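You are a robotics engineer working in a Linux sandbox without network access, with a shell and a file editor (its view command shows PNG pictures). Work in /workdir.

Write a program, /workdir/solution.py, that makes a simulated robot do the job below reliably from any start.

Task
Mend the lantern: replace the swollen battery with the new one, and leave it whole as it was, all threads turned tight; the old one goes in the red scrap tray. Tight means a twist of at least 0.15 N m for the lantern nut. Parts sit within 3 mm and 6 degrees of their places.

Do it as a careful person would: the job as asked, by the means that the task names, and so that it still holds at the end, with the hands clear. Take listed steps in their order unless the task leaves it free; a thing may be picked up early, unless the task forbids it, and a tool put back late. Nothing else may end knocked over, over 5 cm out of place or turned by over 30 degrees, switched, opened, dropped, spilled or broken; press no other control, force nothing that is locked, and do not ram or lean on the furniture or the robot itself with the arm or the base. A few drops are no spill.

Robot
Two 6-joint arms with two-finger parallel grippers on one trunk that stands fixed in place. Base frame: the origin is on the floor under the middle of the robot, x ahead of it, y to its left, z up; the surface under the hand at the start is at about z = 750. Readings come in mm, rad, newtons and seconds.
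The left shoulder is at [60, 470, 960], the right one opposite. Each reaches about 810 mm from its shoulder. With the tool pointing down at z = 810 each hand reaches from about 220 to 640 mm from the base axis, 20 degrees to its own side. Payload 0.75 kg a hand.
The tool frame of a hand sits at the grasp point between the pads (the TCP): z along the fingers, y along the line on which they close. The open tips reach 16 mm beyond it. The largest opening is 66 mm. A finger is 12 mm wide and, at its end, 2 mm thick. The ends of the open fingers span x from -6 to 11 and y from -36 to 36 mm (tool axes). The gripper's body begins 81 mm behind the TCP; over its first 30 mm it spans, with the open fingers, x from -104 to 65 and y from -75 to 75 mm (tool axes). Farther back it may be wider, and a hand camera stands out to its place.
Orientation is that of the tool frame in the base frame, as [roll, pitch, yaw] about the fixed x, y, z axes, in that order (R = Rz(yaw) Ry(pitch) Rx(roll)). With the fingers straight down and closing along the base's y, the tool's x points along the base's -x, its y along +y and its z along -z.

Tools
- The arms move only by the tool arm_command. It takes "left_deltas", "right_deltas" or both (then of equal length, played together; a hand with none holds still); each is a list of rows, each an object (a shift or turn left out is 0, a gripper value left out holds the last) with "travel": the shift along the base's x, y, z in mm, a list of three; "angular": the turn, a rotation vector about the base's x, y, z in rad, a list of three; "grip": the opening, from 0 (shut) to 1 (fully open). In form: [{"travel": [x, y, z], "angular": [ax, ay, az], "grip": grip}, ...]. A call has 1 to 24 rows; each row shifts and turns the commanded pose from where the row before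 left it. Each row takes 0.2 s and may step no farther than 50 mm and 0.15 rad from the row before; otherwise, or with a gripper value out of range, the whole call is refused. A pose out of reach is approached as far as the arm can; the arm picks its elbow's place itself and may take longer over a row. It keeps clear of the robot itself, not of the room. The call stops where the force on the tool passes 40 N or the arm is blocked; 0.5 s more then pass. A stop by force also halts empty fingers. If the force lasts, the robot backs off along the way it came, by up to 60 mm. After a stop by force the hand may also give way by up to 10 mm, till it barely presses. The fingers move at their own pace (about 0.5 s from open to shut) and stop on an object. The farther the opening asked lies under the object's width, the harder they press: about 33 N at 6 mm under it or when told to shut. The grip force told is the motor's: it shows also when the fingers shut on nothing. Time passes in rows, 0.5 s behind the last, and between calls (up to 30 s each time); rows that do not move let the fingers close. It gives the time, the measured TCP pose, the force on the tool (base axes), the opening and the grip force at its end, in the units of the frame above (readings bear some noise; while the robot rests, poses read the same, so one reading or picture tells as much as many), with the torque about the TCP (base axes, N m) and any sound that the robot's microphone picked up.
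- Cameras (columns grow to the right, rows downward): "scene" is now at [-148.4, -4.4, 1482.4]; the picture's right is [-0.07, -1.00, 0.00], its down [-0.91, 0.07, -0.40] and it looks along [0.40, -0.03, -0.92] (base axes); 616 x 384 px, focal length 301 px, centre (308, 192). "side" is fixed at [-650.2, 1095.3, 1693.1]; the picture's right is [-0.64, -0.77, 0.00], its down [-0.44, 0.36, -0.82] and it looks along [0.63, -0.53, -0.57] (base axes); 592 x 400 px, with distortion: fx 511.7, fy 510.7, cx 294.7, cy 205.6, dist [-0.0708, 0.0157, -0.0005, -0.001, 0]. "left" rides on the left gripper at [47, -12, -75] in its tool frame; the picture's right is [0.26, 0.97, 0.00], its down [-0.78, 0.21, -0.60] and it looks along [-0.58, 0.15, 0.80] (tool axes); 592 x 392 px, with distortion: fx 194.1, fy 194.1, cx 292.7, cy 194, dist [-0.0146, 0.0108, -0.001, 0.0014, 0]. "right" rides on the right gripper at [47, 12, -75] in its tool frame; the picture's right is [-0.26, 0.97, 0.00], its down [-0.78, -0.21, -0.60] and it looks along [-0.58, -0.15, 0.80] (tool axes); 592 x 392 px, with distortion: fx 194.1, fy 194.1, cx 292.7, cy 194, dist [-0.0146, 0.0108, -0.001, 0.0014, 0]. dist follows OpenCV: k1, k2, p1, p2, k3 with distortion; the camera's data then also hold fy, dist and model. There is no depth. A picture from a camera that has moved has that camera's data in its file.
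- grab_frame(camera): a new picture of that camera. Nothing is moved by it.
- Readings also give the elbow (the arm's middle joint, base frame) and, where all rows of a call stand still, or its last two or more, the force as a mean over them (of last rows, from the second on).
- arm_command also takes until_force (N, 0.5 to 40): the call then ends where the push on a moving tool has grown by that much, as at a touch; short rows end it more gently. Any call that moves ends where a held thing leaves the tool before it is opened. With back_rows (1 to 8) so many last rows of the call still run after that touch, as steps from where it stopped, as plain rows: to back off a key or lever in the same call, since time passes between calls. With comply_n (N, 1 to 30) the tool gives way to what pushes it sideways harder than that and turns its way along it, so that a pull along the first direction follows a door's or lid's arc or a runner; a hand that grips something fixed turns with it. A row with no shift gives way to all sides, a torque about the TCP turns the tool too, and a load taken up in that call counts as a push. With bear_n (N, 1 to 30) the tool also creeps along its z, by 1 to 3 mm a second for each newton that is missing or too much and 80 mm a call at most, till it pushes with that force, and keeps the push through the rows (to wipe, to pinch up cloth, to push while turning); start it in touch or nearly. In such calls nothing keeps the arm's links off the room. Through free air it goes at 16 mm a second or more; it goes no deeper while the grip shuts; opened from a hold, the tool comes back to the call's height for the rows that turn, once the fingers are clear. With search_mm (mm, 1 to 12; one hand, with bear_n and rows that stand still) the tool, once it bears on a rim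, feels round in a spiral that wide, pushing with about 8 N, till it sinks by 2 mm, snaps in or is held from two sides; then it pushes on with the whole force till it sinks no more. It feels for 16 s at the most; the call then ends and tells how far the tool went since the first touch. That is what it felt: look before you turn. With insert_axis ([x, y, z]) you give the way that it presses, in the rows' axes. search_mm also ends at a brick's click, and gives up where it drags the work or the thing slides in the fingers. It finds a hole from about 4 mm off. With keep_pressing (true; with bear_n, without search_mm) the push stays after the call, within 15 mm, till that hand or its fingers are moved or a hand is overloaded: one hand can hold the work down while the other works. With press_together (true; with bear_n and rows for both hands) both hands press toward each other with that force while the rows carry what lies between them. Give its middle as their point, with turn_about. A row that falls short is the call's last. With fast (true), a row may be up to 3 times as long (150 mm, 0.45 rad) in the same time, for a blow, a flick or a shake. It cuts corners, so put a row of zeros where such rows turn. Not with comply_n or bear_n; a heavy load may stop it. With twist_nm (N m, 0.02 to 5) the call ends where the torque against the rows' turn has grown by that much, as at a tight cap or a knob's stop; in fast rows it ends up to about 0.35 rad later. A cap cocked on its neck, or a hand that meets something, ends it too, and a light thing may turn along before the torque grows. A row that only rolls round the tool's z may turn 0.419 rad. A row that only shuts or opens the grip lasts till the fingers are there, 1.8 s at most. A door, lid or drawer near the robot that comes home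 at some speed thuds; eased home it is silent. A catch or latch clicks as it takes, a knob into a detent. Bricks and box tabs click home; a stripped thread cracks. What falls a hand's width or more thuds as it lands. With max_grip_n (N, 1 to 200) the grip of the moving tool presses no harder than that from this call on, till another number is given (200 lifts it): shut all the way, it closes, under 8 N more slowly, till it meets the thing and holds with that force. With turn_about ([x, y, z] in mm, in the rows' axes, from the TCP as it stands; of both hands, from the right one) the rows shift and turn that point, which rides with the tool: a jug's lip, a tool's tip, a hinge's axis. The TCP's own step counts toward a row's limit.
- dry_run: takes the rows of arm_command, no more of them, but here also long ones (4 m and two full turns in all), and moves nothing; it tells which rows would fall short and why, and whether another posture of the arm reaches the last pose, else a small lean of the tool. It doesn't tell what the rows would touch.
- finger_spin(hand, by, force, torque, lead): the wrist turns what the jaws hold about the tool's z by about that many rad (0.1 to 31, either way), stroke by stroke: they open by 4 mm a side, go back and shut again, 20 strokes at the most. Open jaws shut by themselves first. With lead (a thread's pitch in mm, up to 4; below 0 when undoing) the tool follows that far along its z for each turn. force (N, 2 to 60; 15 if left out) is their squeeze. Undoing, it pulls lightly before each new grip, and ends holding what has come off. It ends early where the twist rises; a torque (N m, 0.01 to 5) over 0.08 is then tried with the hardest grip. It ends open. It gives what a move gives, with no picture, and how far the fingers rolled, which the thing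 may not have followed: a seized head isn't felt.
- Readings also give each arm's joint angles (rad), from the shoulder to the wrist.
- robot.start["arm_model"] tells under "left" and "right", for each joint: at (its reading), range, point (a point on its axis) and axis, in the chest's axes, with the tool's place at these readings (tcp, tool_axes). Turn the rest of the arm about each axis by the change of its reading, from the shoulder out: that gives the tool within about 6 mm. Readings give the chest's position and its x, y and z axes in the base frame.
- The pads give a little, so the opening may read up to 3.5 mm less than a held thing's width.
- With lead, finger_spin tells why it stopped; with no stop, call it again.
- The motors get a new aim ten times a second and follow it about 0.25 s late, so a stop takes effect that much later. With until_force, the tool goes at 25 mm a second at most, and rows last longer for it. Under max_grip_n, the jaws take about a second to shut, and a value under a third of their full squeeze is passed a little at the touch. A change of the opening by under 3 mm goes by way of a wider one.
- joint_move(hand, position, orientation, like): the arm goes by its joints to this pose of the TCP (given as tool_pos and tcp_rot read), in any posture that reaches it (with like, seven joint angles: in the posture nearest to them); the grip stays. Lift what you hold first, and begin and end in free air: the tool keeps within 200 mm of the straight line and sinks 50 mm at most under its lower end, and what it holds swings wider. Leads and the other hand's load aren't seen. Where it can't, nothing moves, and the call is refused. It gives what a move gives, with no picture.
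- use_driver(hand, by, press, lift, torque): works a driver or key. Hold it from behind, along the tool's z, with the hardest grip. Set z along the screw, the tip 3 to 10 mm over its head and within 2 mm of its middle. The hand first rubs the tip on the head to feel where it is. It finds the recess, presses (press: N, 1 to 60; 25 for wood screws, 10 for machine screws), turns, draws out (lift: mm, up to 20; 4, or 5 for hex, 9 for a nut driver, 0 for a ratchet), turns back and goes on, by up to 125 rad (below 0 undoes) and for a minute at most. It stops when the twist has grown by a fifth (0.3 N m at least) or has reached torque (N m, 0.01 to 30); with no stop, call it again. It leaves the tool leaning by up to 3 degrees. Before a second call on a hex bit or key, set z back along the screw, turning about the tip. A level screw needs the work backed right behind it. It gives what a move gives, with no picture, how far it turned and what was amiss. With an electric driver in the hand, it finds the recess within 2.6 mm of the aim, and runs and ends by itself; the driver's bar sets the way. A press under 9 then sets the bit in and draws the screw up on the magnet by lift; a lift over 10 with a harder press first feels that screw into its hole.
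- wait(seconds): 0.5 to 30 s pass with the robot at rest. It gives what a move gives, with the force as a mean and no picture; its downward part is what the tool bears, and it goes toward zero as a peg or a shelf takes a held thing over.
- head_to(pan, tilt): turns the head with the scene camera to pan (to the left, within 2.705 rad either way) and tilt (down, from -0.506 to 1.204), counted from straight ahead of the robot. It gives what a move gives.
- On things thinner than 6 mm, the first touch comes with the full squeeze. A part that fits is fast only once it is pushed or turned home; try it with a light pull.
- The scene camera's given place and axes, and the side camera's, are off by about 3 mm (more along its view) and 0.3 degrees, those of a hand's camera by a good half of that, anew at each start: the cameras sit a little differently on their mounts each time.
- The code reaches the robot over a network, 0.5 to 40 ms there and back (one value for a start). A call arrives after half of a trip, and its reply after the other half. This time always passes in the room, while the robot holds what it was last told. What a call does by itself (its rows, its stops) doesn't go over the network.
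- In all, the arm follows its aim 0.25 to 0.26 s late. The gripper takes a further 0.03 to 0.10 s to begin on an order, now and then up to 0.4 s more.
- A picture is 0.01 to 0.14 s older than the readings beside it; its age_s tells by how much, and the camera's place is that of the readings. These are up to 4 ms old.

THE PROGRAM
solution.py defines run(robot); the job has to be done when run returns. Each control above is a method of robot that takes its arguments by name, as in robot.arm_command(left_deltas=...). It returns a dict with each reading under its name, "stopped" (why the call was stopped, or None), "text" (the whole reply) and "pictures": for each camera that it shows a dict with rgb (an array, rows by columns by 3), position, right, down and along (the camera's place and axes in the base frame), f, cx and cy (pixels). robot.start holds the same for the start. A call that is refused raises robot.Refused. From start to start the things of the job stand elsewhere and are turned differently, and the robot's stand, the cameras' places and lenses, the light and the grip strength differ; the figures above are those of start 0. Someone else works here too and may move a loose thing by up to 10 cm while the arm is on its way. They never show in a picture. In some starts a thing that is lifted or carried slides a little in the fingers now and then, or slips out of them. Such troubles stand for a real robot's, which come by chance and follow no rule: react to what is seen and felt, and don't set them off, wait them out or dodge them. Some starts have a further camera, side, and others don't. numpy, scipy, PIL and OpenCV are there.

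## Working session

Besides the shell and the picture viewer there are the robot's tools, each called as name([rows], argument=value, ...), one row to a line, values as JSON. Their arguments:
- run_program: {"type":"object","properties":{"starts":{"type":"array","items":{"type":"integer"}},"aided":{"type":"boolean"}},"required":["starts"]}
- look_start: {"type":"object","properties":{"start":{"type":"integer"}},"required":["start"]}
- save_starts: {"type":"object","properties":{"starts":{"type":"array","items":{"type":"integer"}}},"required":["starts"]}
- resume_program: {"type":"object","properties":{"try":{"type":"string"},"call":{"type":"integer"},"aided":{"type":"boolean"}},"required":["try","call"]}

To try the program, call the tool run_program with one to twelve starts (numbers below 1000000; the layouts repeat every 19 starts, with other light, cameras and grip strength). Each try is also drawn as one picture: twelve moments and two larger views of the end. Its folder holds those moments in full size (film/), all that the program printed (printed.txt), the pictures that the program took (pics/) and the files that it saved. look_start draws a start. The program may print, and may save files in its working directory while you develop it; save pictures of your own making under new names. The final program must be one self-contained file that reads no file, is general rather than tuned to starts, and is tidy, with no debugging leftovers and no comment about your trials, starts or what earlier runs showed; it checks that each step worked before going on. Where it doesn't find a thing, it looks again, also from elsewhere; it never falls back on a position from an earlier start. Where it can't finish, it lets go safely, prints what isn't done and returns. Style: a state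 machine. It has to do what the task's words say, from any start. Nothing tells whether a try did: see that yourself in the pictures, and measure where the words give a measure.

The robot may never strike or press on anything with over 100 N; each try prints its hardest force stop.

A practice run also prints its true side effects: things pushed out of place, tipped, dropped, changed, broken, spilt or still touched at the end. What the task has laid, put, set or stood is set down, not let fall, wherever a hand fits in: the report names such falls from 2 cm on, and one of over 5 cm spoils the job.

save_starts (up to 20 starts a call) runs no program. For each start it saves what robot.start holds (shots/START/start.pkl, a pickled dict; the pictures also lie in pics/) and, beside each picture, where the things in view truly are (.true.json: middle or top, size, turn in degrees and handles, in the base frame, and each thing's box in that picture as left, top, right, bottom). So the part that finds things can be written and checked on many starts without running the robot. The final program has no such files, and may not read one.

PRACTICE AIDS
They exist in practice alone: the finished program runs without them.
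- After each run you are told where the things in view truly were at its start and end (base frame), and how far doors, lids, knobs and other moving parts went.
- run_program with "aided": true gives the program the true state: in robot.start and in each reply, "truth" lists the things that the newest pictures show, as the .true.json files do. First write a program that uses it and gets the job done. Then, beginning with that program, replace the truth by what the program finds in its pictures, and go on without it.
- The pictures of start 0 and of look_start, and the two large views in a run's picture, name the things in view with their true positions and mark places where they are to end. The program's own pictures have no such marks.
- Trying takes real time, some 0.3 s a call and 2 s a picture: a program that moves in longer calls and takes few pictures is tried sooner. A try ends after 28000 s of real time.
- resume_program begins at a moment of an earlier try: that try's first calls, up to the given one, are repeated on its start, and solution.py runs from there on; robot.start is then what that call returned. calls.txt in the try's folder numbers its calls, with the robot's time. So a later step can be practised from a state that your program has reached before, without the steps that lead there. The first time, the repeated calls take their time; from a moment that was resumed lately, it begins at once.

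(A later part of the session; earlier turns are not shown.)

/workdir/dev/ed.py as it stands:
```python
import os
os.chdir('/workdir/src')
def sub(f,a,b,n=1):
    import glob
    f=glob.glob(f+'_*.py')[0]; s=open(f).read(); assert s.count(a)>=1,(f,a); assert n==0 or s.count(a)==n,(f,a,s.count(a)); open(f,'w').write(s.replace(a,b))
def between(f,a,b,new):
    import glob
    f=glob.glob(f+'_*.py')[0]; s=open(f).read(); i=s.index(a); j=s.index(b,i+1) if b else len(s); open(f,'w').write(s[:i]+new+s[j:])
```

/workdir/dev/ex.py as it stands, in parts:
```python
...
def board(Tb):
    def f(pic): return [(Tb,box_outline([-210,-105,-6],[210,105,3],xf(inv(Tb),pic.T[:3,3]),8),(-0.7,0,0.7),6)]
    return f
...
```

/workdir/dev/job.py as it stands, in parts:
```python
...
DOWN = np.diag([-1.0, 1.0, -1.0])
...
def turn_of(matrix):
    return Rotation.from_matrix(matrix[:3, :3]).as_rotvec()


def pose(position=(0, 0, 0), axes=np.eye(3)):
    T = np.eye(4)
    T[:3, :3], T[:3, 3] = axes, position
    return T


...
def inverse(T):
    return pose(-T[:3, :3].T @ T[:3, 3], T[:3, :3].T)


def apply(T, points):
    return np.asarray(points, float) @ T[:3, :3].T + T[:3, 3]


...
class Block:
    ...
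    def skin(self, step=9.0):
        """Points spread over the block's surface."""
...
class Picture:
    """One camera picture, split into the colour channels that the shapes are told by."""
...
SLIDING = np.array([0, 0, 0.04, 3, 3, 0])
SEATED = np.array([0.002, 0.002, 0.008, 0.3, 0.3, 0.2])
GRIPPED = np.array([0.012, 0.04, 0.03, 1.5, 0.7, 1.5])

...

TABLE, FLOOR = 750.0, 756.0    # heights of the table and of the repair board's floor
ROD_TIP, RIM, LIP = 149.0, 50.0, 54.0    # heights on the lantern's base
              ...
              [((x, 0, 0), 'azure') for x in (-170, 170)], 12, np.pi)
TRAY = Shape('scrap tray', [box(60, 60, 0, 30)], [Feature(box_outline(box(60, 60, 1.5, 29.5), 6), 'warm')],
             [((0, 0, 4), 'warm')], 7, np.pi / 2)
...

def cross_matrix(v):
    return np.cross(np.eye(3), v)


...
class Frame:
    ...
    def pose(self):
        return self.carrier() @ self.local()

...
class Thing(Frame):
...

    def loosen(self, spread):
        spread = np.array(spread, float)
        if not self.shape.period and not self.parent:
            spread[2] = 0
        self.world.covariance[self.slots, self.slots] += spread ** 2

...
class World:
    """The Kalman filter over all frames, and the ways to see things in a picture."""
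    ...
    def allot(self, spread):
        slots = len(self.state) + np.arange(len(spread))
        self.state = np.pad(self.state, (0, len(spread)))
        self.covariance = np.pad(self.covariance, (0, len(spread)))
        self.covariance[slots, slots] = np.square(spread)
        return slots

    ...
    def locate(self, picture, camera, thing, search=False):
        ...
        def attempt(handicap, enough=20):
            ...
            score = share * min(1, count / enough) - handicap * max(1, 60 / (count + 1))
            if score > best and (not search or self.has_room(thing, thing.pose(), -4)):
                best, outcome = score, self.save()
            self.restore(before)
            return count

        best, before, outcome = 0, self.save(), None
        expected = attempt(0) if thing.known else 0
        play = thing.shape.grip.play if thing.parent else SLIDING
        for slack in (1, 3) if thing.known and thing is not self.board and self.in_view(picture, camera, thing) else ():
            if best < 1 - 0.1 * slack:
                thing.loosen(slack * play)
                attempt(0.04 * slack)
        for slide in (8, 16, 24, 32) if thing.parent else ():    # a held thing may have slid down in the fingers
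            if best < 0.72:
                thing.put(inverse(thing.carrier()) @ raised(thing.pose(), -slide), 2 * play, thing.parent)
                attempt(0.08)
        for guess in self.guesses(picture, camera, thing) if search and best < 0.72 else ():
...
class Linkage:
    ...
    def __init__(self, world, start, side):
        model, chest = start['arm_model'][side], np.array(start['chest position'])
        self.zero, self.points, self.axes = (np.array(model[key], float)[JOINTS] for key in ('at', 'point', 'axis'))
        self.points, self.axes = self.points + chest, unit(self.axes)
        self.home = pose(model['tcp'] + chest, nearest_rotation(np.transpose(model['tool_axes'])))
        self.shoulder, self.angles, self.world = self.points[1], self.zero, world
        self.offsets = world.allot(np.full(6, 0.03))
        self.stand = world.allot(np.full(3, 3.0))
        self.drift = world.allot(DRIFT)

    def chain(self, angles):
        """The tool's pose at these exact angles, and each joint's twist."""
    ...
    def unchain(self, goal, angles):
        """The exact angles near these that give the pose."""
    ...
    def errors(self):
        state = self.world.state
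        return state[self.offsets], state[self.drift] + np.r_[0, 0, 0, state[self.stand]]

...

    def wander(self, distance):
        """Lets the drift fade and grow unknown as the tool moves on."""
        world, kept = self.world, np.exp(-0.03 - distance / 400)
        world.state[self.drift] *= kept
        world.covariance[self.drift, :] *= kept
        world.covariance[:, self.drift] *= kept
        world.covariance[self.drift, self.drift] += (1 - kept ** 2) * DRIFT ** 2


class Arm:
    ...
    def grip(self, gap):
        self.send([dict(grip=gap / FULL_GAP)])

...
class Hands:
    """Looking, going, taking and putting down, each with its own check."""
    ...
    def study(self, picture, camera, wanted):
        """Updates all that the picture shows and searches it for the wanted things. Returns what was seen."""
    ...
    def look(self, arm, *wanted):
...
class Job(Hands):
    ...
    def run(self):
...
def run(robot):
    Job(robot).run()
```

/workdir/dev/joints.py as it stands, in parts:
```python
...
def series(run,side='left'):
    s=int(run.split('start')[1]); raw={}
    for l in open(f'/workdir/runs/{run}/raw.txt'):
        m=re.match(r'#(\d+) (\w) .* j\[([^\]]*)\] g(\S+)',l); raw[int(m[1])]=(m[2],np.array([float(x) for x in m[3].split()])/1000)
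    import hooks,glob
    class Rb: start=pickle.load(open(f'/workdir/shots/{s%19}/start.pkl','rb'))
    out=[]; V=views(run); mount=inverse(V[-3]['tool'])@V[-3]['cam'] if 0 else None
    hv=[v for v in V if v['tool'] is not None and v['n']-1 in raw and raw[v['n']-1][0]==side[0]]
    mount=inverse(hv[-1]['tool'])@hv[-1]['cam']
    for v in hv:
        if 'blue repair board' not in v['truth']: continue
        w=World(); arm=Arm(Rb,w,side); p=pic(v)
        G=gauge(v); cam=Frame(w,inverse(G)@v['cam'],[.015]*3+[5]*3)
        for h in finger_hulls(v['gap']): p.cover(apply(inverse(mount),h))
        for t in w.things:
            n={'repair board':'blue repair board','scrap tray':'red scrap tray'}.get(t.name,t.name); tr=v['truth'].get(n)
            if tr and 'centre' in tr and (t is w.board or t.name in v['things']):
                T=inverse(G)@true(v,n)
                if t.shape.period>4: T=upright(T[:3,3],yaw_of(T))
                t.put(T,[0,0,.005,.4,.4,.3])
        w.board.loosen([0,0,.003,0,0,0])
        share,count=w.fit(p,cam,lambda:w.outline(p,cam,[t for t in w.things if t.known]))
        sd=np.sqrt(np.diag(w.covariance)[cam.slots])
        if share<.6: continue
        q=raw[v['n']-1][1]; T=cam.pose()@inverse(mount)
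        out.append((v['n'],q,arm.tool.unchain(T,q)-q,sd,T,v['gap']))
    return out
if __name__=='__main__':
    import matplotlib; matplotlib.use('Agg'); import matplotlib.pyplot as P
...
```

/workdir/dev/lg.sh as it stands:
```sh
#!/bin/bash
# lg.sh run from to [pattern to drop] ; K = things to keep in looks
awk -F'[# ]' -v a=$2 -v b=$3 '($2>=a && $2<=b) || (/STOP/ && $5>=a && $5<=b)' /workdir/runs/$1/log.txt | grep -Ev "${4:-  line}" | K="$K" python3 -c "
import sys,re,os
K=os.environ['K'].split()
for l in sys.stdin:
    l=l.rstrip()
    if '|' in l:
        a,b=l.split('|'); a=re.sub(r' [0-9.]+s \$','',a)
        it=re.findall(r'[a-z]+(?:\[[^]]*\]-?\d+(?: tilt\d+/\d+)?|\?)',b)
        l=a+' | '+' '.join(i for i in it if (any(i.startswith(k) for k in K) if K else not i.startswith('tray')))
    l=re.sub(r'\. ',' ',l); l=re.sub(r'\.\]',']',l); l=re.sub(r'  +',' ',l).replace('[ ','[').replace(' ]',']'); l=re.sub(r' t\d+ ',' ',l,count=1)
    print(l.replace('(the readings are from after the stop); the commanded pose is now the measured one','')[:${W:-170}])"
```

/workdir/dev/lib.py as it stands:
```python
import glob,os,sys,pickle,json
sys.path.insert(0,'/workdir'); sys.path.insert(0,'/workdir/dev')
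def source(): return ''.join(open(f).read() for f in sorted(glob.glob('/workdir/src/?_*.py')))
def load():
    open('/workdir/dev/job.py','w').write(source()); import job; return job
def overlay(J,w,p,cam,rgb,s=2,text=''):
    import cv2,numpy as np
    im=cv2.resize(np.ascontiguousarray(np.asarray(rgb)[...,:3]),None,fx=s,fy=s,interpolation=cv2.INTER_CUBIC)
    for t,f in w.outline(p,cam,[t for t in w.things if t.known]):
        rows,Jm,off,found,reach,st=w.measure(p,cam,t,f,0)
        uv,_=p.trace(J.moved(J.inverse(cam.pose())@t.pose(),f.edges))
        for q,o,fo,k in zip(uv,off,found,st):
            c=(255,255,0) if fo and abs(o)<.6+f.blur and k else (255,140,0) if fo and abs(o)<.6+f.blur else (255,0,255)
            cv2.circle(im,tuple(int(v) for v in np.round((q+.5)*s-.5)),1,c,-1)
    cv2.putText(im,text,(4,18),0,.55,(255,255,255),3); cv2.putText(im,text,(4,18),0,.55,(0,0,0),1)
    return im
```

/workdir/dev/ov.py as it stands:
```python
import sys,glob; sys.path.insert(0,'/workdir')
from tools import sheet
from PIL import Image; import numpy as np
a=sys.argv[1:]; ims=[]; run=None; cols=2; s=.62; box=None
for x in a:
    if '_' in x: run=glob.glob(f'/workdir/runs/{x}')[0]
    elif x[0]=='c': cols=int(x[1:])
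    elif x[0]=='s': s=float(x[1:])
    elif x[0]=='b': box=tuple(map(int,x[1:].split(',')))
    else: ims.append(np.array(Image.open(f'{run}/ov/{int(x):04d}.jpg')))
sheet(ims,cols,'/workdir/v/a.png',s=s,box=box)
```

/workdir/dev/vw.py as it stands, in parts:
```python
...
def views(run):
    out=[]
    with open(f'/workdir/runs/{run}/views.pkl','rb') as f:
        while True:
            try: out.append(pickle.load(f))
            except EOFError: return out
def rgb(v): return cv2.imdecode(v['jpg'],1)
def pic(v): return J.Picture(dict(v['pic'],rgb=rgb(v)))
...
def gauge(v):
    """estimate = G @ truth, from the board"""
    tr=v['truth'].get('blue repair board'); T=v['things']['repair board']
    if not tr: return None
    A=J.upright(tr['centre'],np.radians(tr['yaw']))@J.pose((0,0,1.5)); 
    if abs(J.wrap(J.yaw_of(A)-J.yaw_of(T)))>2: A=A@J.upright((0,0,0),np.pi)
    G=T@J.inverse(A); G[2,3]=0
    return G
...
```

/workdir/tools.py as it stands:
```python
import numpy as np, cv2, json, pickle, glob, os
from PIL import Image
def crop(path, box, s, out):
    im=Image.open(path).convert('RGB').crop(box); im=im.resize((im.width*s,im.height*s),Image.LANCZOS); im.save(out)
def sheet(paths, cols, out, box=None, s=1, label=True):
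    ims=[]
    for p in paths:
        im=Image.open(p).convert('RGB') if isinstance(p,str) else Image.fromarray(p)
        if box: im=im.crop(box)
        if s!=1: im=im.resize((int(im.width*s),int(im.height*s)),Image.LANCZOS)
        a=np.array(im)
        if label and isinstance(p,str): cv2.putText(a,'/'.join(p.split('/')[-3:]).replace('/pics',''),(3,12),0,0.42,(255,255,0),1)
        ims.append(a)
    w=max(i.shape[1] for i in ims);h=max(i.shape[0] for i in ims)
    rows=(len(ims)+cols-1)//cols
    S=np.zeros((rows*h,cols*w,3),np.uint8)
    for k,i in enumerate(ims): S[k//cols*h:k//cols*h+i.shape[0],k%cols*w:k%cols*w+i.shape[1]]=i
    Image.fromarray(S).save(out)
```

```bash
cd /workdir/dev; K="base new" ./lg.sh 016_start3 285 420 "grip" | head -120
```

```text
#285 line l [379.5 5.7 824.2] err [-0.7 -0.8 1.8] [-3 -2 2] F [1.4, -3.5, 9.1]
#286 line l [379.5 5.7 819.2] err [-0.6 -1.2 6.5] [-9 -6 0] F [-0.5, 0.6, 11.2]
#286 lower 20.0..-10.0 -> 1.5
#287 look l [378.7 4.7 825.7] y-0.7 t0.7 g33.2 | new[8.4 -2.1 0]0
#287 seated swollen battery [-0.6 -1.4 1.2] -0.0
#290 line l [377.9 6.2 863.4] err [0.6 0 1.7] [-5 -4 -1] F [-0.1, 1.9, -5.7]
#291 look l [378.5 6 865.4] y-0.7 t0.9 g43.2 | new[8.3 -2.1 0]0
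#291 plan swollen battery ('right', 'lean -0.20', '[469.9 -287.7 754] y24.0 t0.0') 0.0s
#292 line l [378.5 6 1100] err [-37.9 57 6.1] [-10 -8 7] F [2.0, -2.6, -4.1]
#293 line l [300 430 1100] err [-2.9 3.1 7.9] [-2 -27 5] F [7.7, -2.2, 4.9]
#295 line r [350.3 -44.8 1102] err [2.5 1.6 -5.1] [-6 3 3] F [-9.0, -17.1, -10.4]
#296 look r [359.8 -50 1094.5] y-0.1 t11.1 g43.0 | base[9.4 -1.4 0.5]-1 new[8.3 -2.1 0]0
#297 line r [379.3 4.4 863] err [-0.5 2.7 -3.9] [-3 -3 -4] F [-4.9, -9.1, 1.2]
#298 look r [380.3 10 860.4] y-0.1 t11.8 g43.0 | new[8.2 -2.2 0]0
#299 line r [379.2 4.4 863] err [-1.4 2 -3.8] [2 3 1] F [9.2, 17.8, -2.1]
#300 line r [379.2 4.4 863] err [-1.3 -1.1 -3.2] [-7 5 1] F [6.8, 12.4, -2.2]
#301 line r [379.2 4.4 863] err [2.3 3.7 4.3] [13 -6 2] F [-2.1, -4.4, -4.9]
#302 line r [379.2 4.4 863] err [0.9 1.5 -1.1] [6 -2 2] F [9.3, 17.6, -1.3]
#303 line r [379.2 4.4 863] err [-0 -1.5 -1.3] [-9 4 -4] F [-1.0, -1.0, -4.3]
#304 line r [379.2 4.4 863] err [0.4 0.5 -0.9] [2 2 2] F [4.8, 8.6, -3.9]
#305 line r [379.2 4.4 845] err [-1.1 -0.4 -5.4] [-9 5 1] F [1.1, 4.0, 4.5]
#306 line r [379.2 4.4 839.5] err [0.9 0.3 -0.8] [0 1 -2] F [8.5, 15.2, -2.7]
#307 line r [379.2 4.4 834] err [0.7 0.8 2.1] [4 -1 -3] F [0.5, 1.4, 0.5]
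#308 line r [379.2 4.4 828.5] err [-0.6 -0.8 -3.9] [-4 6 -4] F [2.0, 2.6, 3.8]
#309 line r [379.2 4.4 823] err [-0.3 0.5 -1] [0 -3 2] F [5.3, 8.6, 0.7]
#309 lower 22.0..0.0 -> -1.0
#310 look r [378.6 4.8 822] y-0.0 t11.6 g43.0 | new[8.3 -2.2 0]0
#312 line r [378 4.3 841.8] err [-0.9 -0.6 -3.2] [-2 2 -3] F [-1.0, -1.2, -6.5]
#313 look r [377.1 3.6 838.6] y-0.1 t11.5 g33.2 | 
#313 plan swollen battery ('right', 'lean -0.23', '[469.7 -288.6 754] y23.7 t0.0') 0.0s
#314 line r [377.1 3.6 871.8] err [-0.3 -0.4 -3.1] [-2 0 -1] F [-0.8, -1.4, -6.7]
#315 line r [468.3 -289.2 871.8] err [0.4 2.6 3.4] [7 -8 -6] F [10.9, 6.2, -4.7]
#316 look r [471 -286.7 874.6] y23.3 t13.7 g33.2 | 
#317 line r [469.5 -287.4 862.3] err [-1.8 -1.3 -3.4] [-5 8 0] F [-0.7, -0.7, 1.2]
#318 look r [467.8 -288.6 858.8] y23.3 t11.9 g33.2 | 
#319 line r [469.2 -287.4 862.3] err [-1 2.2 -1.3] [-1 4 -1] F [0.5, 0.6, -6.1]
#320 line r [469.2 -287.4 856.8] err [-1.3 -0 -1.7] [-2 3 -1] F [2.0, 1.9, 3.4]
#321 line r [469.2 -287.4 851.2] err [-2.1 -0.3 -1.9] [-6 9 -1] F [-7.3, -3.4, 0.3]
#322 line r [469.2 -287.4 845.6] err [-1.7 -0.5 -1.7] [-1 10 2] F [1.6, 1.0, 3.5]
#323 line r [469.2 -287.4 840.1] err [-1.8 -0.8 -1.7] [-5 9 3] F [2.8, 0.3, 3.0]
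#324 line r [469.2 -287.4 834.5] err [-1.5 -0.5 -1.6] [-2 8 2] F [-5.7, -2.4, 2.2]
#325 line r [469.2 -287.4 829] err [0.7 0.1 0] [-1 -1 -0] F [0.5, 0.3, 2.8]
#326 line r [469.2 -287.4 823.4] err [-0.7 -0.7 -0.1] [-3 5 -0] F [0.1, 0.2, 6.0]
#327 line r [469.2 -287.4 817.9] err [1.5 0.1 5.1] [2 -8 -0] F [-0.7, -0.4, 12.9]
#327 lower 40.0..-10.0 -> 0.7
#328 look r [470.7 -287.2 823.2] y23.3 t12.9 g33.2 | 
#328 seated swollen battery [1.8 0.3 0.3] -0.0
#331 line r [470.8 -287.3 863.8] err [-0.3 -0.8 -0.9] [-0 3 -2] F [-1.5, 0.1, -6.4]
#332 look r [470.4 -287.9 862.7] y23.3 t12.6 g43.2 | 
#332 STATE fit_new_battery
#332 plan new battery None 0.0s
#332 plan new battery None 0.0s
#332 plan new battery None 0.0s
#332 SETBACK fit_new_battery Setback('no arm can bring the new battery to a free spot')
#332 RECOVER
#335 line r [470.8 -287.9 956] err [-1.1 -0.3 -1.7] [-2 2 -0] F [-0.5, 0.2, -6.4]
#336 line r [469.6 -288.2 1100] err [0.1 -0.6 -2.4] [-4 0 -4] F [-11.1, -4.8, -7.3]
#337 line r [300 -430 1100] err [-1.5 -0.4 3.2] [3 -16 3] F [7.6, 2.7, 4.0]
#340 look head | base[9.3 -1.4 0.5]-1 new[8.3 -2.1 0]0
#340 STATE fit_new_battery
#340 plan new battery None 0.0s
#340 plan new battery None 0.0s
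#340 plan new battery None 0.0s
#340 SETBACK fit_new_battery Setback('no arm can bring the new battery to a free spot')
#340 RECOVER
#342 look head | base[9.3 -1.4 0.5]-1 new[8.3 -2.1 0]0
#342 STATE fit_new_battery
#342 plan new battery None 0.0s
#342 plan new battery ('left', 'lean -0.20', '[379.8 5.5 756] y-0.2 t0.0') 0.4s
#343 line l [455.6 110.8 1100] err [-1.5 2.2 -2.3] [-3 5 -2] F [-15.5, 13.9, -11.5]
#344 look l [454 112.1 1098.2] y-35.0 t11.4 g43.2 | base[9.2 -1.4 0.5]-1 new[8.3 -2.1 0]0
#345 line l [520.3 50.9 863] err [0.8 -0.9 -5] [4 1 -3] F [-17.6, 14.7, -0.5]
#346 look l [521.4 50.4 858] y-35.1 t11.2 g43.2 | base[9.1 -1.5 0.5]-1 new[8.3 -2.1 0]0
#347 line l [520.3 50.9 863] err [0.8 -0.2 -5.1] [5 2 -3] F [19.1, -18.1, -0.9]
#348 line l [520.3 50.9 863] err [0.1 0.1 -5.1] [6 5 -4] F [0.8, -2.0, -4.4]
#349 line l [520.3 50.9 863] err [0.1 0.2 -4.7] [6 5 -4] F [6.7, -6.8, -4.6]
#350 line l [520.3 50.9 863] err [0.3 0.2 -4.3] [6 4 -4] F [6.9, -6.9, -4.5]
#351 line l [520.3 50.9 863] err [-0.1 0.6 -1] [-1 -3 3] F [20.2, -17.7, -0.2]
#352 line l [520.3 50.9 845] err [-1.2 1.5 -5.3] [8 4 -3] F [4.3, -4.0, 3.6]
#353 line l [520.3 50.9 839.5] err [0.5 -0.4 -1.1] [-4 -3 5] F [-4.7, 5.4, 2.5]
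#354 line l [520.3 50.9 834] err [-0.6 0.6 -4.1] [5 4 -2] F [3.1, -2.6, 4.1]
#355 line l [520.3 50.9 828.5] err [-0.6 0.4 1.3] [3 4 -2] F [-0.9, 0.3, -3.8]
#356 line l [520.3 50.9 823] err [-0.7 1.2 -2.3] [10 4 -1] F [3.6, -2.4, 3.5]
#356 lower 22.0..0.0 -> -2.3
#357 look l [519.7 52.2 820.7] y-35.0 t10.9 g43.2 | base[9.2 -1.6 0.5]-1 new[8.3 -2.1 0]0
#358 line l [520.3 50.9 823] err [-2.8 0.1 -2.8] [1 3 0] F [18.7, -17.7, -2.1]
#359 line l [520.3 50.9 823] err [-1.3 -1.2 -2.6] [7 3 -6] F [-13.2, 12.8, -0.2]
#360 line l [520.3 50.9 823] err [-1.8 0.2 -0.9] [0 4 0] F [18.3, -18.2, -2.8]
#361 line l [520.3 50.9 823] err [0.5 0.2 -0.4] [4 3 1] F [-17.8, 15.4, -0.1]
#363 line l [521.2 51.5 842.6] err [0.4 0.5 -5.5] [8 6 2] F [-1.3, 1.4, -6.0]
#364 look l [521.8 51.8 837.5] y-34.8 t10.7 g33.2 | new[7.4 -2.5 1.1]-0 tilt1/1 base[9.1 -1.6 0.5]-1
#364 plan new battery ('left', 'lean -0.19', '[379.8 5.5 756] y-0.2 t0.0') 0.3s
#365 line l [521.8 51.8 913.4] err [-5 5.6 -5.4] [8 8 -3] F [4.8, -4.3, -5.1]
#366 line l [381.3 5.4 913.4] err [0.2 -0.6 -3.3] [0 -3 -6] F [11.0, -17.0, -1.6]
#367 look l [380.7 5.4 909.2] y-0.0 t11.1 g33.2 | new[7.2 -1.5 2]-0 base[9.1 -1.6 0.5]-1
#368 line l [381.3 5.4 841.2] err [-0.2 -1.1 0] [-1 1 0] F [1.4, -2.9, 3.6]
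#369 look l [381.5 4.3 840.9] y0.1 t11.2 g33.2 | new[7 -1.6 1.7]-0
#370 line l [381.3 5.4 836.2] err [0.1 -2 2.4] [-6 -1 -0] F [4.0, -7.8, 0.0]
#371 line l [381.3 5.4 831.2] err [1.8 0.1 -0.4] [3 1 0] F [0.6, -2.0, 3.2]
#372 line l [381.3 5.4 826.2] err [1.9 0.3 1.9] [-1 1 2] F [5.1, -9.0, 0.3]
#373 line l [381.3 5.4 821.2] err [1.1 0.7 1.2] [-1 -4 0] F [5.1, -8.8, 10.9]
#374 line l [381.3 5.4 816.2] err [1.2 0.5 6.3] [-3 -4 -2] F [-6.1, 10.3, 9.8]
#374 lower 20.0..-10.0 -> 1.3
#375 look l [382.6 6.2 822.6] y-0.0 t11.5 g33.2 | new[7.2 -1.8 1.4]-0
#375 seated new battery [1.5 0.6 1.4] -0.1
#378 line l [382.9 5.8 861.7] err [-0.8 0.4 -2.1] [-0 3 -4] F [-0.8, 1.6, -6.8]
#379 look l [381.7 6 859.7] y-0.3 t11.4 g43.2 | new[7 -1.7 -0]-0
#379 plan new battery ('left', 'lean 0.20', '[495.7 190.1 761] y-82.8 t0.0') 0.0s
#380 line l [381.7 6 863] err [0.5 -1 0.6] [-3 -3 -1] F [4.5, -6.7, -4.0]
#381 line l [382 6.3 863] err [-0.3 0.6 -1.1] [1 -1 -1] F [-14.8, 17.7, -1.0]
#382 look l [382.1 6.8 861.8] y-0.1 t11.4 g43.2 | new[7.1 -1.7 -0]-0
#383 line l [382.1 6.3 845] err [0.3 0.5 -0.3] [1 -1 2] F [3.7, -3.3, 4.1]
#384 line l [382.1 6.3 839.5] err [0.1 0.5 -1.4] [1 1 2] F [1.9, -4.3, 4.1]
#385 line l [382.1 6.3 834] err [-0.7 1.4 -3.3] [6 6 -0] F [-5.3, 6.0, 2.3]
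#386 line l [382.1 6.3 828.5] err [-0.3 2 -3.2] [10 5 -5] F [-3.5, 6.1, 2.6]
#387 line l [382.1 6.3 823] err [-0.4 1 -1.1] [3 2 0] F [16.5, -21.2, -2.1]
#387 lower 22.0..0.0 -> -1.1
#388 look l [381.9 7 822.2] y-0.0 t11.6 g43.2 | new[7 -1.7 -0]-0
#390 line l [381.1 6.5 842.4] err [-0.2 0.7 -2.8] [3 2 -2] F [-0.8, 0.8, -6.8]
#391 look l [380.9 7.3 839.5] y-0.0 t11.7 g33.2 | new[7.3 -1.4 0.9]0
```

```bash
cd /workdir/dev; K="base new" ./lg.sh 016_start3 392 556 "grip|line" | cut -c1-130 | head -90; python ov.py 016_start1 389 392 c2 s.62; cp ../v/a.png ../v/b.png
```

```text
#394 look l [496.6 191.1 990.3] y-82.9 t11.5 g33.2 | new[8.8 -2.5 -0.4]0 tilt1/0 base[9.1 -1.6 0.5]-1
#396 look l [495.6 191 884.3] y-82.8 t11.6 g33.2 | new[8.8 -2.6 -0.5]0 tilt1/0 base[9.1 -1.6 0.5]-1
#406 lower 57.0..-10.0 -> 9.0
#407 look l [496.4 190.2 835.9] y-82.7 t11.1 g33.2 | new[9.1 -2.6 -0.1]0 tilt1/0 base[9 -1.5 0.5]0
#412 lower 15.2..-10.0 -> 9.0
#413 look l [496.9 190.3 835.9] y-83.0 t11.0 g33.2 | new[9.6 -2.3 0.2]-0 tilt1/1 base[9.7 -1.4 0.5]-0
#417 lower 12.1..-10.0 -> 5.9
#418 look l [497.2 189.7 835.7] y-82.2 t11.2 g33.2 | new[8.7 -1.8 -0.4]-0 base[9.7 -1.3 0.5]-0
#422 lower 12.9..-10.0 -> 5.6
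#423 look l [496.3 190.8 835.6] y-84.5 t11.2 g33.2 | new[8.7 -1.7 -0.6]-0 base[9.2 -2.1 0.5]-0
#427 lower 10.5..-10.0 -> 5.7
#428 look l [496.3 191.1 835.8] y-85.2 t11.1 g33.2 | new[8.9 -2.5 -0.5]-0 base[9.3 -2.1 0.5]-0
#432 lower 10.8..-10.0 -> 5.2
#433 look l [496 191.8 835.6] y-83.4 t10.8 g33.2 | new[8.8 -2 -0.7]-0 tilt1/1 base[9.1 -1.8 0.5]-1
#437 lower 10.5..-10.0 -> 5.2
#438 look l [496.8 190.8 835.6] y-84.7 t11.1 g33.2 | new[9.3 -1.7 -0.7]-1 base[9.2 -2 0.5]-1
#442 lower 11.1..-10.0 -> 5.6
#443 look l [495.2 192.1 835.7] y-84.7 t10.8 g33.2 | new[8.8 -2.5 -0.6]0 base[9.9 -1.8 0.5]0
#447 lower 11.2..-10.0 -> 5.3
#448 look l [493.3 192.6 835.7] y-82.7 t10.8 g33.2 | new[8.7 -2.1 -0.6]-0 tilt1/0 base[9.6 -1.4 0.5]-0
#452 lower 9.4..-10.0 -> 5.4
#453 look l [493.2 194.6 835.8] y-85.9 t10.8 g33.2 | new[9.6 -2.1 -0.6]0 tilt1/0 base[8.9 -1.9 0.5]-0
#454 SETBACK fit_new_battery Setback('the new battery does not go into its place')
#454 RECOVER
#459 look head | base[8.9 -1.8 0.5]-0
#459 STATE fit_new_battery
#459 plan new battery ('left', 'lean 0.19', '[492.2 195 761] y-84.4 t0.0') 0.0s
#462 look l [453.4 222.6 1108] y-84.7 t11.0 g33.2 | new[9.6 -2.1 -0.4]-0 tilt1/0 base[9 -1.8 0.5]-0
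#464 look l [493.9 196.8 887.3] y-84.7 t10.8 g33.2 | new[9.1 -2 -0]-0 tilt1/0 base[9 -1.9 0.5]-0
#479 lower 57.0..-10.0 -> 4.8
#480 look l [493 194.5 835.3] y-84.8 t10.2 g33.2 | new[8.8 -2.5 -0.9]0 tilt1/1 base[8.6 -1.8 0.5]0
#484 lower 8.8..-10.0 -> 5.3
#485 look l [493.2 194.5 835.5] y-85.0 t10.3 g33.2 | new[8.9 -2.5 -0.7]0 base[8.8 -1.9 0.5]0
#489 lower 8.7..-10.0 -> 5.4
#490 look l [493.5 194.4 835.7] y-84.3 t10.3 g33.2 | new[9.2 -2.5 -0.5]-0 base[9.3 -2 0.5]0
#494 lower 8.5..-10.0 -> 5.3
#495 look l [493.5 195.2 835.7] y-86.6 t10.3 g33.2 | new[9.2 -1.8 -0.6]-0 base[9.2 -1.5 0.5]-1
#499 lower 10.0..-10.0 -> 5.3
#500 look l [493.9 195.2 835.5] y-86.9 t10.3 g33.2 | new[8.4 -1.7 -0.7]0 base[9.1 -1.3 0.5]0
#504 lower 10.6..-10.0 -> 5.9
#505 look l [493.4 195.4 836.1] y-85.0 t10.4 g33.2 | new[9 -2.5 -0.1]0 base[9.1 -2.1 -0.5]-1 tilt1/0
#509 lower 9.5..-10.0 -> 5.1
#510 look l [495.1 194.3 835.4] y-85.9 t10.3 g33.2 | new[8.8 -1.6 -0.7]0 base[9.3 -1.9 0.5]0
#514 lower 11.1..-10.0 -> 5.5
#515 look l [493.9 196.3 835.5] y-86.2 t10.2 g33.2 | new[8.5 -1.7 -0.7]-0 base[9 -1.9 0.5]-0
#519 lower 10.4..-10.0 -> 5.3
#520 look l [492.4 195.6 835.5] y-84.2 t10.2 g33.2 | new[9 -2.3 -0.7]-0 base[9.2 -1.8 0.5]-0
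#524 lower 8.7..-10.0 -> 5.2
#525 look l [492.7 196.2 835.4] y-87.7 t10.2 g33.2 | new[9.4 -1.7 -0.7]-0 base[9 -1.5 0.5]-0
#526 SETBACK fit_new_battery Setback('the new battery does not go into its place')
#526 RECOVER
#531 look head | base[10 -2.5 0.5]-1
#531 STATE fit_new_battery
#531 plan new battery ('left', 'lean 0.18', '[492.2 196.5 761] y-86.2 t0.0') 0.0s
#534 look l [453.7 224.9 1107.8] y-86.6 t10.5 g33.2 | new[8.9 -1.6 -0.1]-0 tilt3/3 base[10 -2.5 0.5]-1
#536 look l [492.2 199.4 889.9] y-86.0 t7.4 g33.2 | new[8.4 -2.2 0]0 base[8.8 -2.1 0.5]-1
#552 lower 57.0..-10.0 -> -0.7
#553 look l [491.7 198 831.4] y-86.0 t7.0 g33.2 | new[8.4 -1.9 -0.5]0 tilt1/1 base[9 -1.1 0.5]-0
#553 seated new battery [1.6 -0.9 -0.5] 0.3
```

View /workdir/v/b.png

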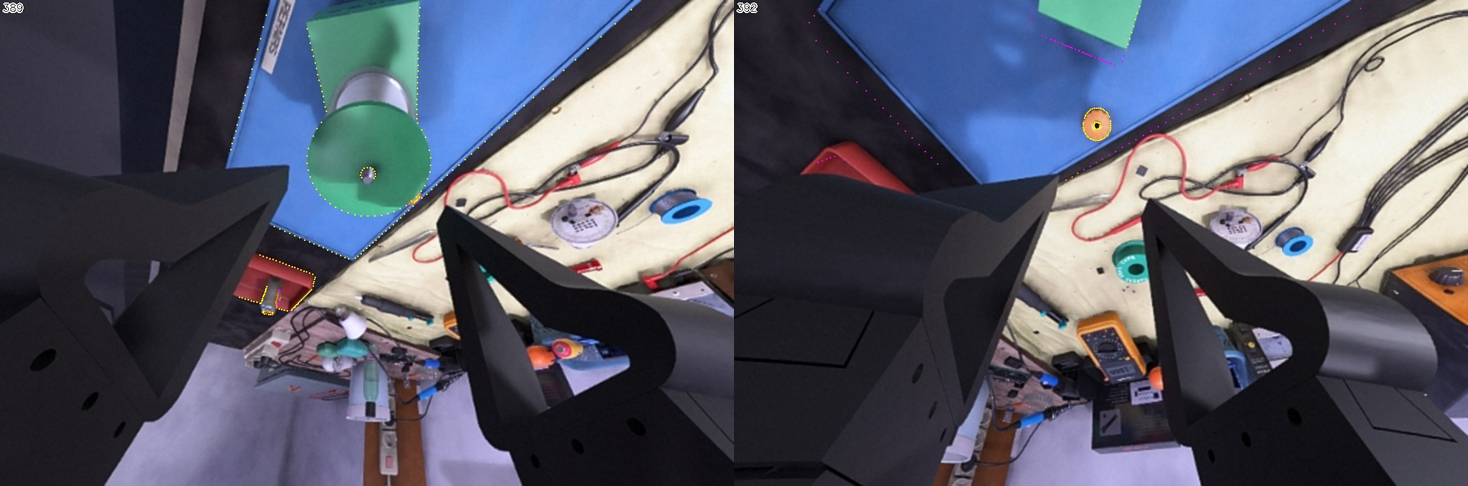

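```bash
cd /workdir/dev; cp -r ../src ../src_v2; cat > rp2.py <<'E'
"""replay of board and tray only: how often the lock fails, how the arm's errors jump"""
import sys,re
from vw import *
from job import *
np.set_printoptions(linewidth=200,suppress=True,precision=0)
def replay(run,upto=9999):
    s=int(run.split('start')[1]); raw={}
    for l in open(f'/workdir/runs/{run}/raw.txt'):
        m=re.match(r'#(\d+) (\w) .* j\[([^\]]*)\] g(\S+)',l); raw[int(m[1])]=(m[2],np.array([float(x) for x in m[3].split()])/1000)
    class Rb: start=pickle.load(open(f'/workdir/shots/{s%19}/start.pkl','rb'))
    H=Hands(Rb); w=H.world; out=[]; shares=[]
    f=World.fit
    def fit(self,*a):
        r=f(self,*a); shares.append(r); return r
    w.fit=lambda *a: fit(w,*a)
    for v in views(run):
        if v['n']>upto: break
        p=pic(v); shares.clear()
        if v['tool'] is None:
            H.head.anchor=p.given; H.study(p,H.head,[w.board,w.tray] if not w.tray.known else []); continue
        if v['n']-1 not in raw: continue
        side,q=raw[v['n']-1]; arm=H.left if side=='l' else H.right
        arm.reading=p.given@inverse(arm.camera.anchor); arm.tool.angles=arm.tool.unchain(arm.reading,q); arm.gap=v['gap']
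        Rb.grab_frame=staticmethod(lambda camera:dict(pictures={camera:dict(v['pic'],rgb=rgb(v))}))
        fh=finger_hulls
        held=[(n,T) for n,T in v['things'].items() if n not in('repair board','scrap tray')]
        cov=Picture.cover; done=[]
        def cover(self,pts):
            cov(self,pts)
            if not done and arm.views>1:
                done.append(1)
                for n,T in held:
                    sh=[t for t in w.things if t.name==n][0].shape
                    for so in sh.solids:
                        P=apply(inverse(v['cam'])@T,so.skin())
                        if P[:,2].min()>10: cov(self,P)
        Picture.cover=cover
        before=arm.pose(); e0=arm.tool.errors()[0]; seen=H.look(arm); Picture.cover=cov
        d=np.r_[turn_of(arm.pose()@inverse(before))*1000,(arm.pose()-before)[:3,3]]
        tr=v['truth'].get('blue repair board')
        if arm.views<=2 or np.abs(d[:3]).max()>15 or w.board not in seen and shares[0][1]>=20:
            out.append(f"  #{v['n']}{side} {'ok' if w.board in seen else 'LOST'} {' '.join('%.2f/%d'%x for x in shares)} d{d} dJ{(arm.tool.errors()[0]-e0)*1000} roll{q[5]:.1f} lean{np.arccos(-arm.pose()[2,2]):.2f}"+(f" board{w.board.pose()[:2,3]-tr['centre'][:2]}" if tr else ''))
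    print(run); print(re.sub(r'\[ ','[',re.sub(r'\.(?=[ \]])','',re.sub(r' +',' ','\n'.join(out)))),flush=True)
if __name__=='__main__':
    up=int(sys.argv[1])
    for r in sys.argv[2:]: replay(r,up)
E
python - <<'E'
from ed import *
sub('e',"""        self.offsets = world.allot(np.full(6, 0.03))
""","""        self.offsets = world.allot(np.zeros(6))
        T, twists = self.chain(self.unchain(pose((400, 0.2 * self.shoulder[1], 900), DOWN), self.zero))
        slopes = twists[3:] - cross_matrix(T[:3, 3]) @ twists[:3]    # the errors turn the tool more than they shift it
        world.covariance[np.ix_(self.offsets, self.offsets)] = np.linalg.inv(np.eye(6) / 0.06 ** 2
                                                                              + slopes.T @ slopes / 6 ** 2)
""")
sub('e',"""    def wander(self, distance):""","""    def loosen(self, spread):
        self.world.covariance[self.offsets, self.offsets] += np.square(spread)

    def wander(self, distance):""")
sub('c',"""GRIPPED = np""","""GRIPPED = np""")
sub('d',"""        play = thing.shape.grip.play if thing.parent else SLIDING
""","""        for slack in (1, 2.5) if thing is self.board and camera.parent and expected >= 20 else ():
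            if best < 0.95 - 0.1 * slack:    # the joints may have shifted within their play
                camera.parent.loosen(slack * JOINT_PLAY)
                attempt(0.04 * slack)
        play = thing.shape.grip.play if thing.parent else SLIDING
""")
sub('d',"""

def cross_matrix(v):""","""
JOINT_PLAY = np.array([0.003, 0.003, 0.003, 0.015, 0.015, 0.015])


def cross_matrix(v):""")
E
(OMP_NUM_THREADS=1 python rp2.py 9999 016_start{1,3} > /tmp/o1 2>&1 & sleep 2; OMP_NUM_THREADS=1 python rp2.py 9999 016_start{2,10,14} > /tmp/o2 2>&1; wait); cat /tmp/o[12]
```

```text
016_start1
 #13l ok 0.91/78 0.99/116 0.83/36 0.84/37 d[-40 -21 -1 -2 -6 1] dJ[7 -17 20 3 -48 6] roll1.0 lean0.04 board[2 -1]
 #16l ok 1.00/86 0.78/9 d[5 -2 1 1 -0 -1] dJ[-1 10 -15 -4 7 -0] roll-2.7 lean0.01 board[3 -2]
 #224r ok 0.94/108 0.60/90 0.78/90 d[-36 13 -26 7 -8 -5] dJ[-15 16 -12 -3 36 4] roll1.1 lean0.19 board[4 -1]
 #226r ok 1.00/42 0.67/42 0.69/42 0.58/38 d[3 9 -9 2 -2 1] dJ[-9 -3 5 11 -3 -5] roll1.3 lean0.19 board[3 -1]
 #392l ok 0.02/55 0.66/50 1.00/52 0.67/15 0.67/15 0.80/15 d[-40 -19 -3 5 -4 7] dJ[-6 -10 -5 9 -28 -6] roll0.2 lean0.04 board[3 -2]
 #402l ok 0.00/83 0.47/87 1.00/90 0.00/0 0.00/0 0.00/0 d[36 24 6 -2 4 -7] dJ[-1 10 6 -4 28 4] roll0.2 lean0.02 board[3 -2]
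016_start3
 #13l LOST 0.74/78 0.15/106 0.16/105 0.16/105 0.18/45 d[0 0 0 0 0 0] dJ[0 0 0 0 0 0] roll0.8 lean0.01 board[10 -1]
 #16l ok 1.00/115 0.88/90 0.89/90 d[-10 -26 143 5 -1 -1] dJ[-2 -8 16 -5 -34 140] roll-2.7 lean0.01 board[11 -0]
 #296r ok 0.98/118 0.83/90 0.93/90 d[-34 -2 5 6 -4 -3] dJ[-4 17 -19 -21 27 -23] roll1.0 lean0.20 board[9 1]
 #298r ok 0.98/60 0.88/42 0.88/42 d[-1 5 -3 2 -0 1] dJ[-5 3 -9 5 8 -4] roll1.1 lean0.21 board[9 1]
016_start2
 #13l LOST 0.85/78 0.36/96 0.36/96 0.36/96 0.67/27 0.85/27 d[27 -76 -57 5 3 -1] dJ[28 -15 23 -76 -38 -17] roll0.8 lean0.08 board[4 -1]
 #16l ok 0.85/112 1.00/111 0.92/62 d[14 -36 5 3 -4 -2] dJ[13 7 -4 -37 -13 18] roll-2.7 lean0.06 board[5 1]
 #239r ok 0.98/135 0.00/0 d[29 27 -59 5 2 -2] dJ[-18 -3 13 30 -29 48] roll-0.5 lean0.22 board[6 1]
 #241r ok 0.98/88 0.00/18 d[-2 2 -0 1 3 2] dJ[0 6 -16 -0 13 2] roll-0.6 lean0.20 board[6 1]
016_start10
 #13l ok 0.78/78 0.94/112 0.75/20 d[-26 41 52 1 -1 2] dJ[-23 2 -7 49 5 26] roll1.0 lean0.05 board[1 1]
 #16l ok 1.00/84 0.77/52 0.77/52 d[2 -2 1 -1 0 0] dJ[2 4 -12 -3 9 2] roll-2.7 lean0.02 board[1 0]
 #33l ok 0.09/57 1.00/56 0.64/39 d[-1 0 29 0 0 -0] dJ[-1 -0 0 1 -0 28] roll-2.7 lean0.00 board[3 -1]
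 #35l ok 0.08/51 1.00/54 0.52/29 d[-1 -2 -29 0 0 0] dJ[0 -1 0 -1 -1 -29] roll-2.7 lean0.01 board[3 -1]
 #42l ok 0.13/54 1.00/56 0.61/36 d[-0 1 24 0 0 -0] dJ[-1 -0 0 1 -0 23] roll-2.7 lean0.01 board[3 -1]
 #50l ok 0.29/55 1.00/57 0.74/39 d[-0 -1 -17 0 0 -0] dJ[-0 -0 1 -0 -1 -17] roll-2.7 lean0.01 board[4 -1]
 #59l ok 0.20/56 1.00/57 0.58/38 d[0 1 19 0 0 -0] dJ[-1 0 0 1 1 19] roll-2.7 lean0.01 board[4 -1]
 #61l ok 0.25/51 1.00/55 0.66/32 d[-1 -2 -20 -0 -0 1] dJ[1 -1 -1 -1 -0 -19] roll-2.7 lean0.00 board[4 -1]
 #69l ok 0.18/56 1.00/57 0.80/40 d[1 2 27 0 1 -1] dJ[-2 1 1 1 -0 25] roll-2.7 lean0.01 board[4 -1]
 #71l ok 0.13/52 1.00/55 0.52/31 d[-1 -1 -27 -0 -0 0] dJ[1 -1 -0 -1 -0 -26] roll-2.7 lean0.00 board[4 -1]
 #83l ok 0.30/57 1.00/54 0.78/36 d[1 2 20 -1 0 -0] dJ[0 -0 1 1 1 20] roll-2.7 lean0.01 board[4 -1]
 #85l ok 0.24/51 1.00/53 0.73/30 d[-0 -1 -20 0 -0 0] dJ[0 -0 -0 -1 -1 -19] roll-2.7 lean0.00 board[4 -1]
 #194r ok 0.99/77 1.00/53 d[1 10 8 1 1 -0] dJ[-4 6 -8 10 6 -8] roll2.1 lean0.01 board[2 -0]
 #196r ok 1.00/45 1.00/22 d[7 4 -2 1 -1 1] dJ[-4 -6 7 6 -5 -2] roll2.1 lean0.01 board[2 0]
 #211r ok 0.71/21 0.85/20 0.35/51 0.92/51 d[-10 -10 17 2 -1 1] dJ[1 1 -3 -19 1 -3] roll0.1 lean0.01 board[2 -0]
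 #228r ok 0.05/76 0.96/75 0.00/0 d[11 20 -20 -4 2 -0] dJ[3 0 -0 20 4 16] roll0.1 lean0.20 board[0 -0]
 #429l ok 0.53/77 1.00/76 0.00/0 d[-1 -3 -27 0 -0 0] dJ[0 -0 -0 -2 -2 -27] roll2.6 lean0.01 board[0 -0]
 #431l ok 0.57/75 1.00/75 0.00/0 d[-1 2 26 1 0 0] dJ[-2 -0 -0 2 0 23] roll2.6 lean0.00 board[0 -0]
 #438l ok 0.57/77 1.00/75 0.00/0 d[3 2 -20 -0 1 -0] dJ[-1 0 0 1 3 -21] roll2.6 lean0.00 board[0 -0]
 #441l ok 0.61/75 1.00/75 0.00/0 d[-3 0 20 1 -0 0] dJ[-2 -0 -0 2 -3 18] roll2.6 lean0.00 board[0 -0]
 #448l ok 0.62/76 1.00/75 0.00/0 d[0 1 -22 -0 0 -0] dJ[-0 -0 0 1 1 -23] roll2.6 lean0.01 board[0 -0]
 #450l ok 0.63/75 1.00/74 0.00/0 d[-1 2 22 0 0 0] dJ[-1 -0 0 2 -0 21] roll2.6 lean0.00 board[0 -0]
 #457l ok 0.53/75 1.00/75 0.00/0 d[-0 -1 -31 -0 -0 -0] dJ[1 -0 0 -1 -1 -30] roll2.6 lean0.00 board[0 -0]
 #459l ok 0.49/75 1.00/74 0.00/0 d[-0 1 31 0 0 -0] dJ[-1 -0 0 1 0 30] roll2.6 lean0.00 board[0 -0]
 #466l ok 0.66/76 1.00/75 0.00/0 d[-0 -0 -20 -0 -0 0] dJ[0 -0 0 -0 -0 -20] roll2.6 lean0.00 board[0 -0]
 #469l ok 0.64/75 1.00/74 0.00/0 d[-0 1 21 -0 0 -0] dJ[-0 0 0 1 -0 20] roll2.6 lean0.01 board[0 -0]
 #476l ok 0.51/75 1.00/76 0.00/0 d[-0 -1 -33 0 -0 0] dJ[0 -0 0 -1 -1 -32] roll2.6 lean0.01 board[0 -0]
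 #478l ok 0.53/74 1.00/75 0.00/0 d[-0 1 32 0 0 0] dJ[-1 -0 0 1 0 32] roll2.6 lean0.00 board[0 -0]
 #492l ok 0.63/75 1.00/75 0.00/0 d[-0 -1 -23 -0 -0 0] dJ[0 -0 0 -0 -1 -22] roll2.6 lean0.01 board[0 -0]
 #494l ok 0.58/74 1.00/75 0.00/0 d[-1 2 23 0 0 0] dJ[-1 -0 0 2 0 21] roll2.6 lean0.01 board[0 -0]
016_start14
 #13l ok 0.86/78 1.00/109 0.41/44 0.88/43 d[-51 54 47 3 2 2] dJ[-35 3 -8 75 8 22] roll0.8 lean0.07 board[3 -1]
 #16l ok 1.00/79 0.61/51 0.94/52 d[1 2 1 -2 -1 0] dJ[3 14 -29 0 17 5] roll-2.7 lean0.01 board[4 -2]
 #39l ok 0.32/47 0.70/46 1.00/47 0.90/48 d[1 -1 47 -1 -1 -0] dJ[2 0 -0 -1 0 49] roll-2.7 lean0.01 board[5 -3]
 #41l ok 0.32/41 0.86/43 0.88/42 d[2 -1 -46 -0 -0 -0] dJ[2 -0 0 -2 1 -44] roll-2.7 lean0.00 board[5 -3]
 #102l ok 0.42/48 1.00/47 0.87/45 d[1 2 28 -0 1 0] dJ[-0 -1 1 1 3 27] roll-2.7 lean0.01 board[4 -3]
 #104l ok 0.37/46 1.00/47 0.87/38 d[1 -2 -28 -0 -1 -0] dJ[2 -0 1 -2 -1 -27] roll-2.7 lean0.01 board[4 -3]
 #223r ok 0.97/116 0.61/90 0.81/90 d[-9 35 27 3 -7 0] dJ[-20 5 -12 28 28 -40] roll1.0 lean0.16 board[2 -1]
 #225r ok 0.98/59 0.50/42 0.56/43 0.58/43 d[1 -4 4 -1 0 -0] dJ[3 -2 4 -4 -5 2] roll1.2 lean0.20 board[2 -0]
 #502l ok 0.45/53 1.00/55 0.00/0 d[-1 1 -31 -0 0 -0] dJ[-0 0 0 1 -0 -30] roll2.6 lean0.02 board[2 -1]
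 #512l ok 0.49/59 1.00/60 0.00/0 d[-1 1 22 1 1 -0] dJ[-2 0 0 1 -0 20] roll2.6 lean0.01 board[2 -1]
 #522l ok 0.38/58 1.00/56 0.00/0 d[-1 1 -35 -0 0 0] dJ[-0 -0 0 1 0 -36] roll2.6 lean0.02 board[2 -1]
 #524l ok 0.36/53 1.00/53 0.00/0 d[-2 2 42 1 0 -0] dJ[-2 0 0 3 -0 39] roll2.6 lean0.00 board[2 -1]
 #542l ok 0.36/55 1.00/54 0.00/0 d[-0 1 -33 -0 0 0] dJ[0 -0 0 1 1 -33] roll2.6 lean0.01 board[2 -1]
 #547l ok 0.40/52 1.00/54 0.00/0 d[-1 1 34 0 0 0] dJ[-1 -0 -0 2 0 33] roll2.6 lean0.01 board[2 -1]
 #554l ok 0.35/54 1.00/55 0.00/0 d[-3 -4 -37 1 -1 -1] dJ[0 1 1 -1 -5 -36] roll2.6 lean0.02 board[2 -1]
 #556l ok 0.35/52 1.00/50 0.00/0 d[2 3 37 -0 1 1] dJ[-1 -1 -0 1 5 36] roll2.6 lean0.01 board[2 -1]
 #572l ok 0.35/52 1.00/53 0.00/0 d[0 -3 -43 -0 -0 0] dJ[1 -0 0 -1 -0 -41] roll2.6 lean0.03 board[2 -1]
 #575l ok 0.30/50 1.00/50 0.00/0 d[-1 2 43 0 0 -0] dJ[-1 0 0 2 0 42] roll2.6 lean0.01 board[2 -1]
```

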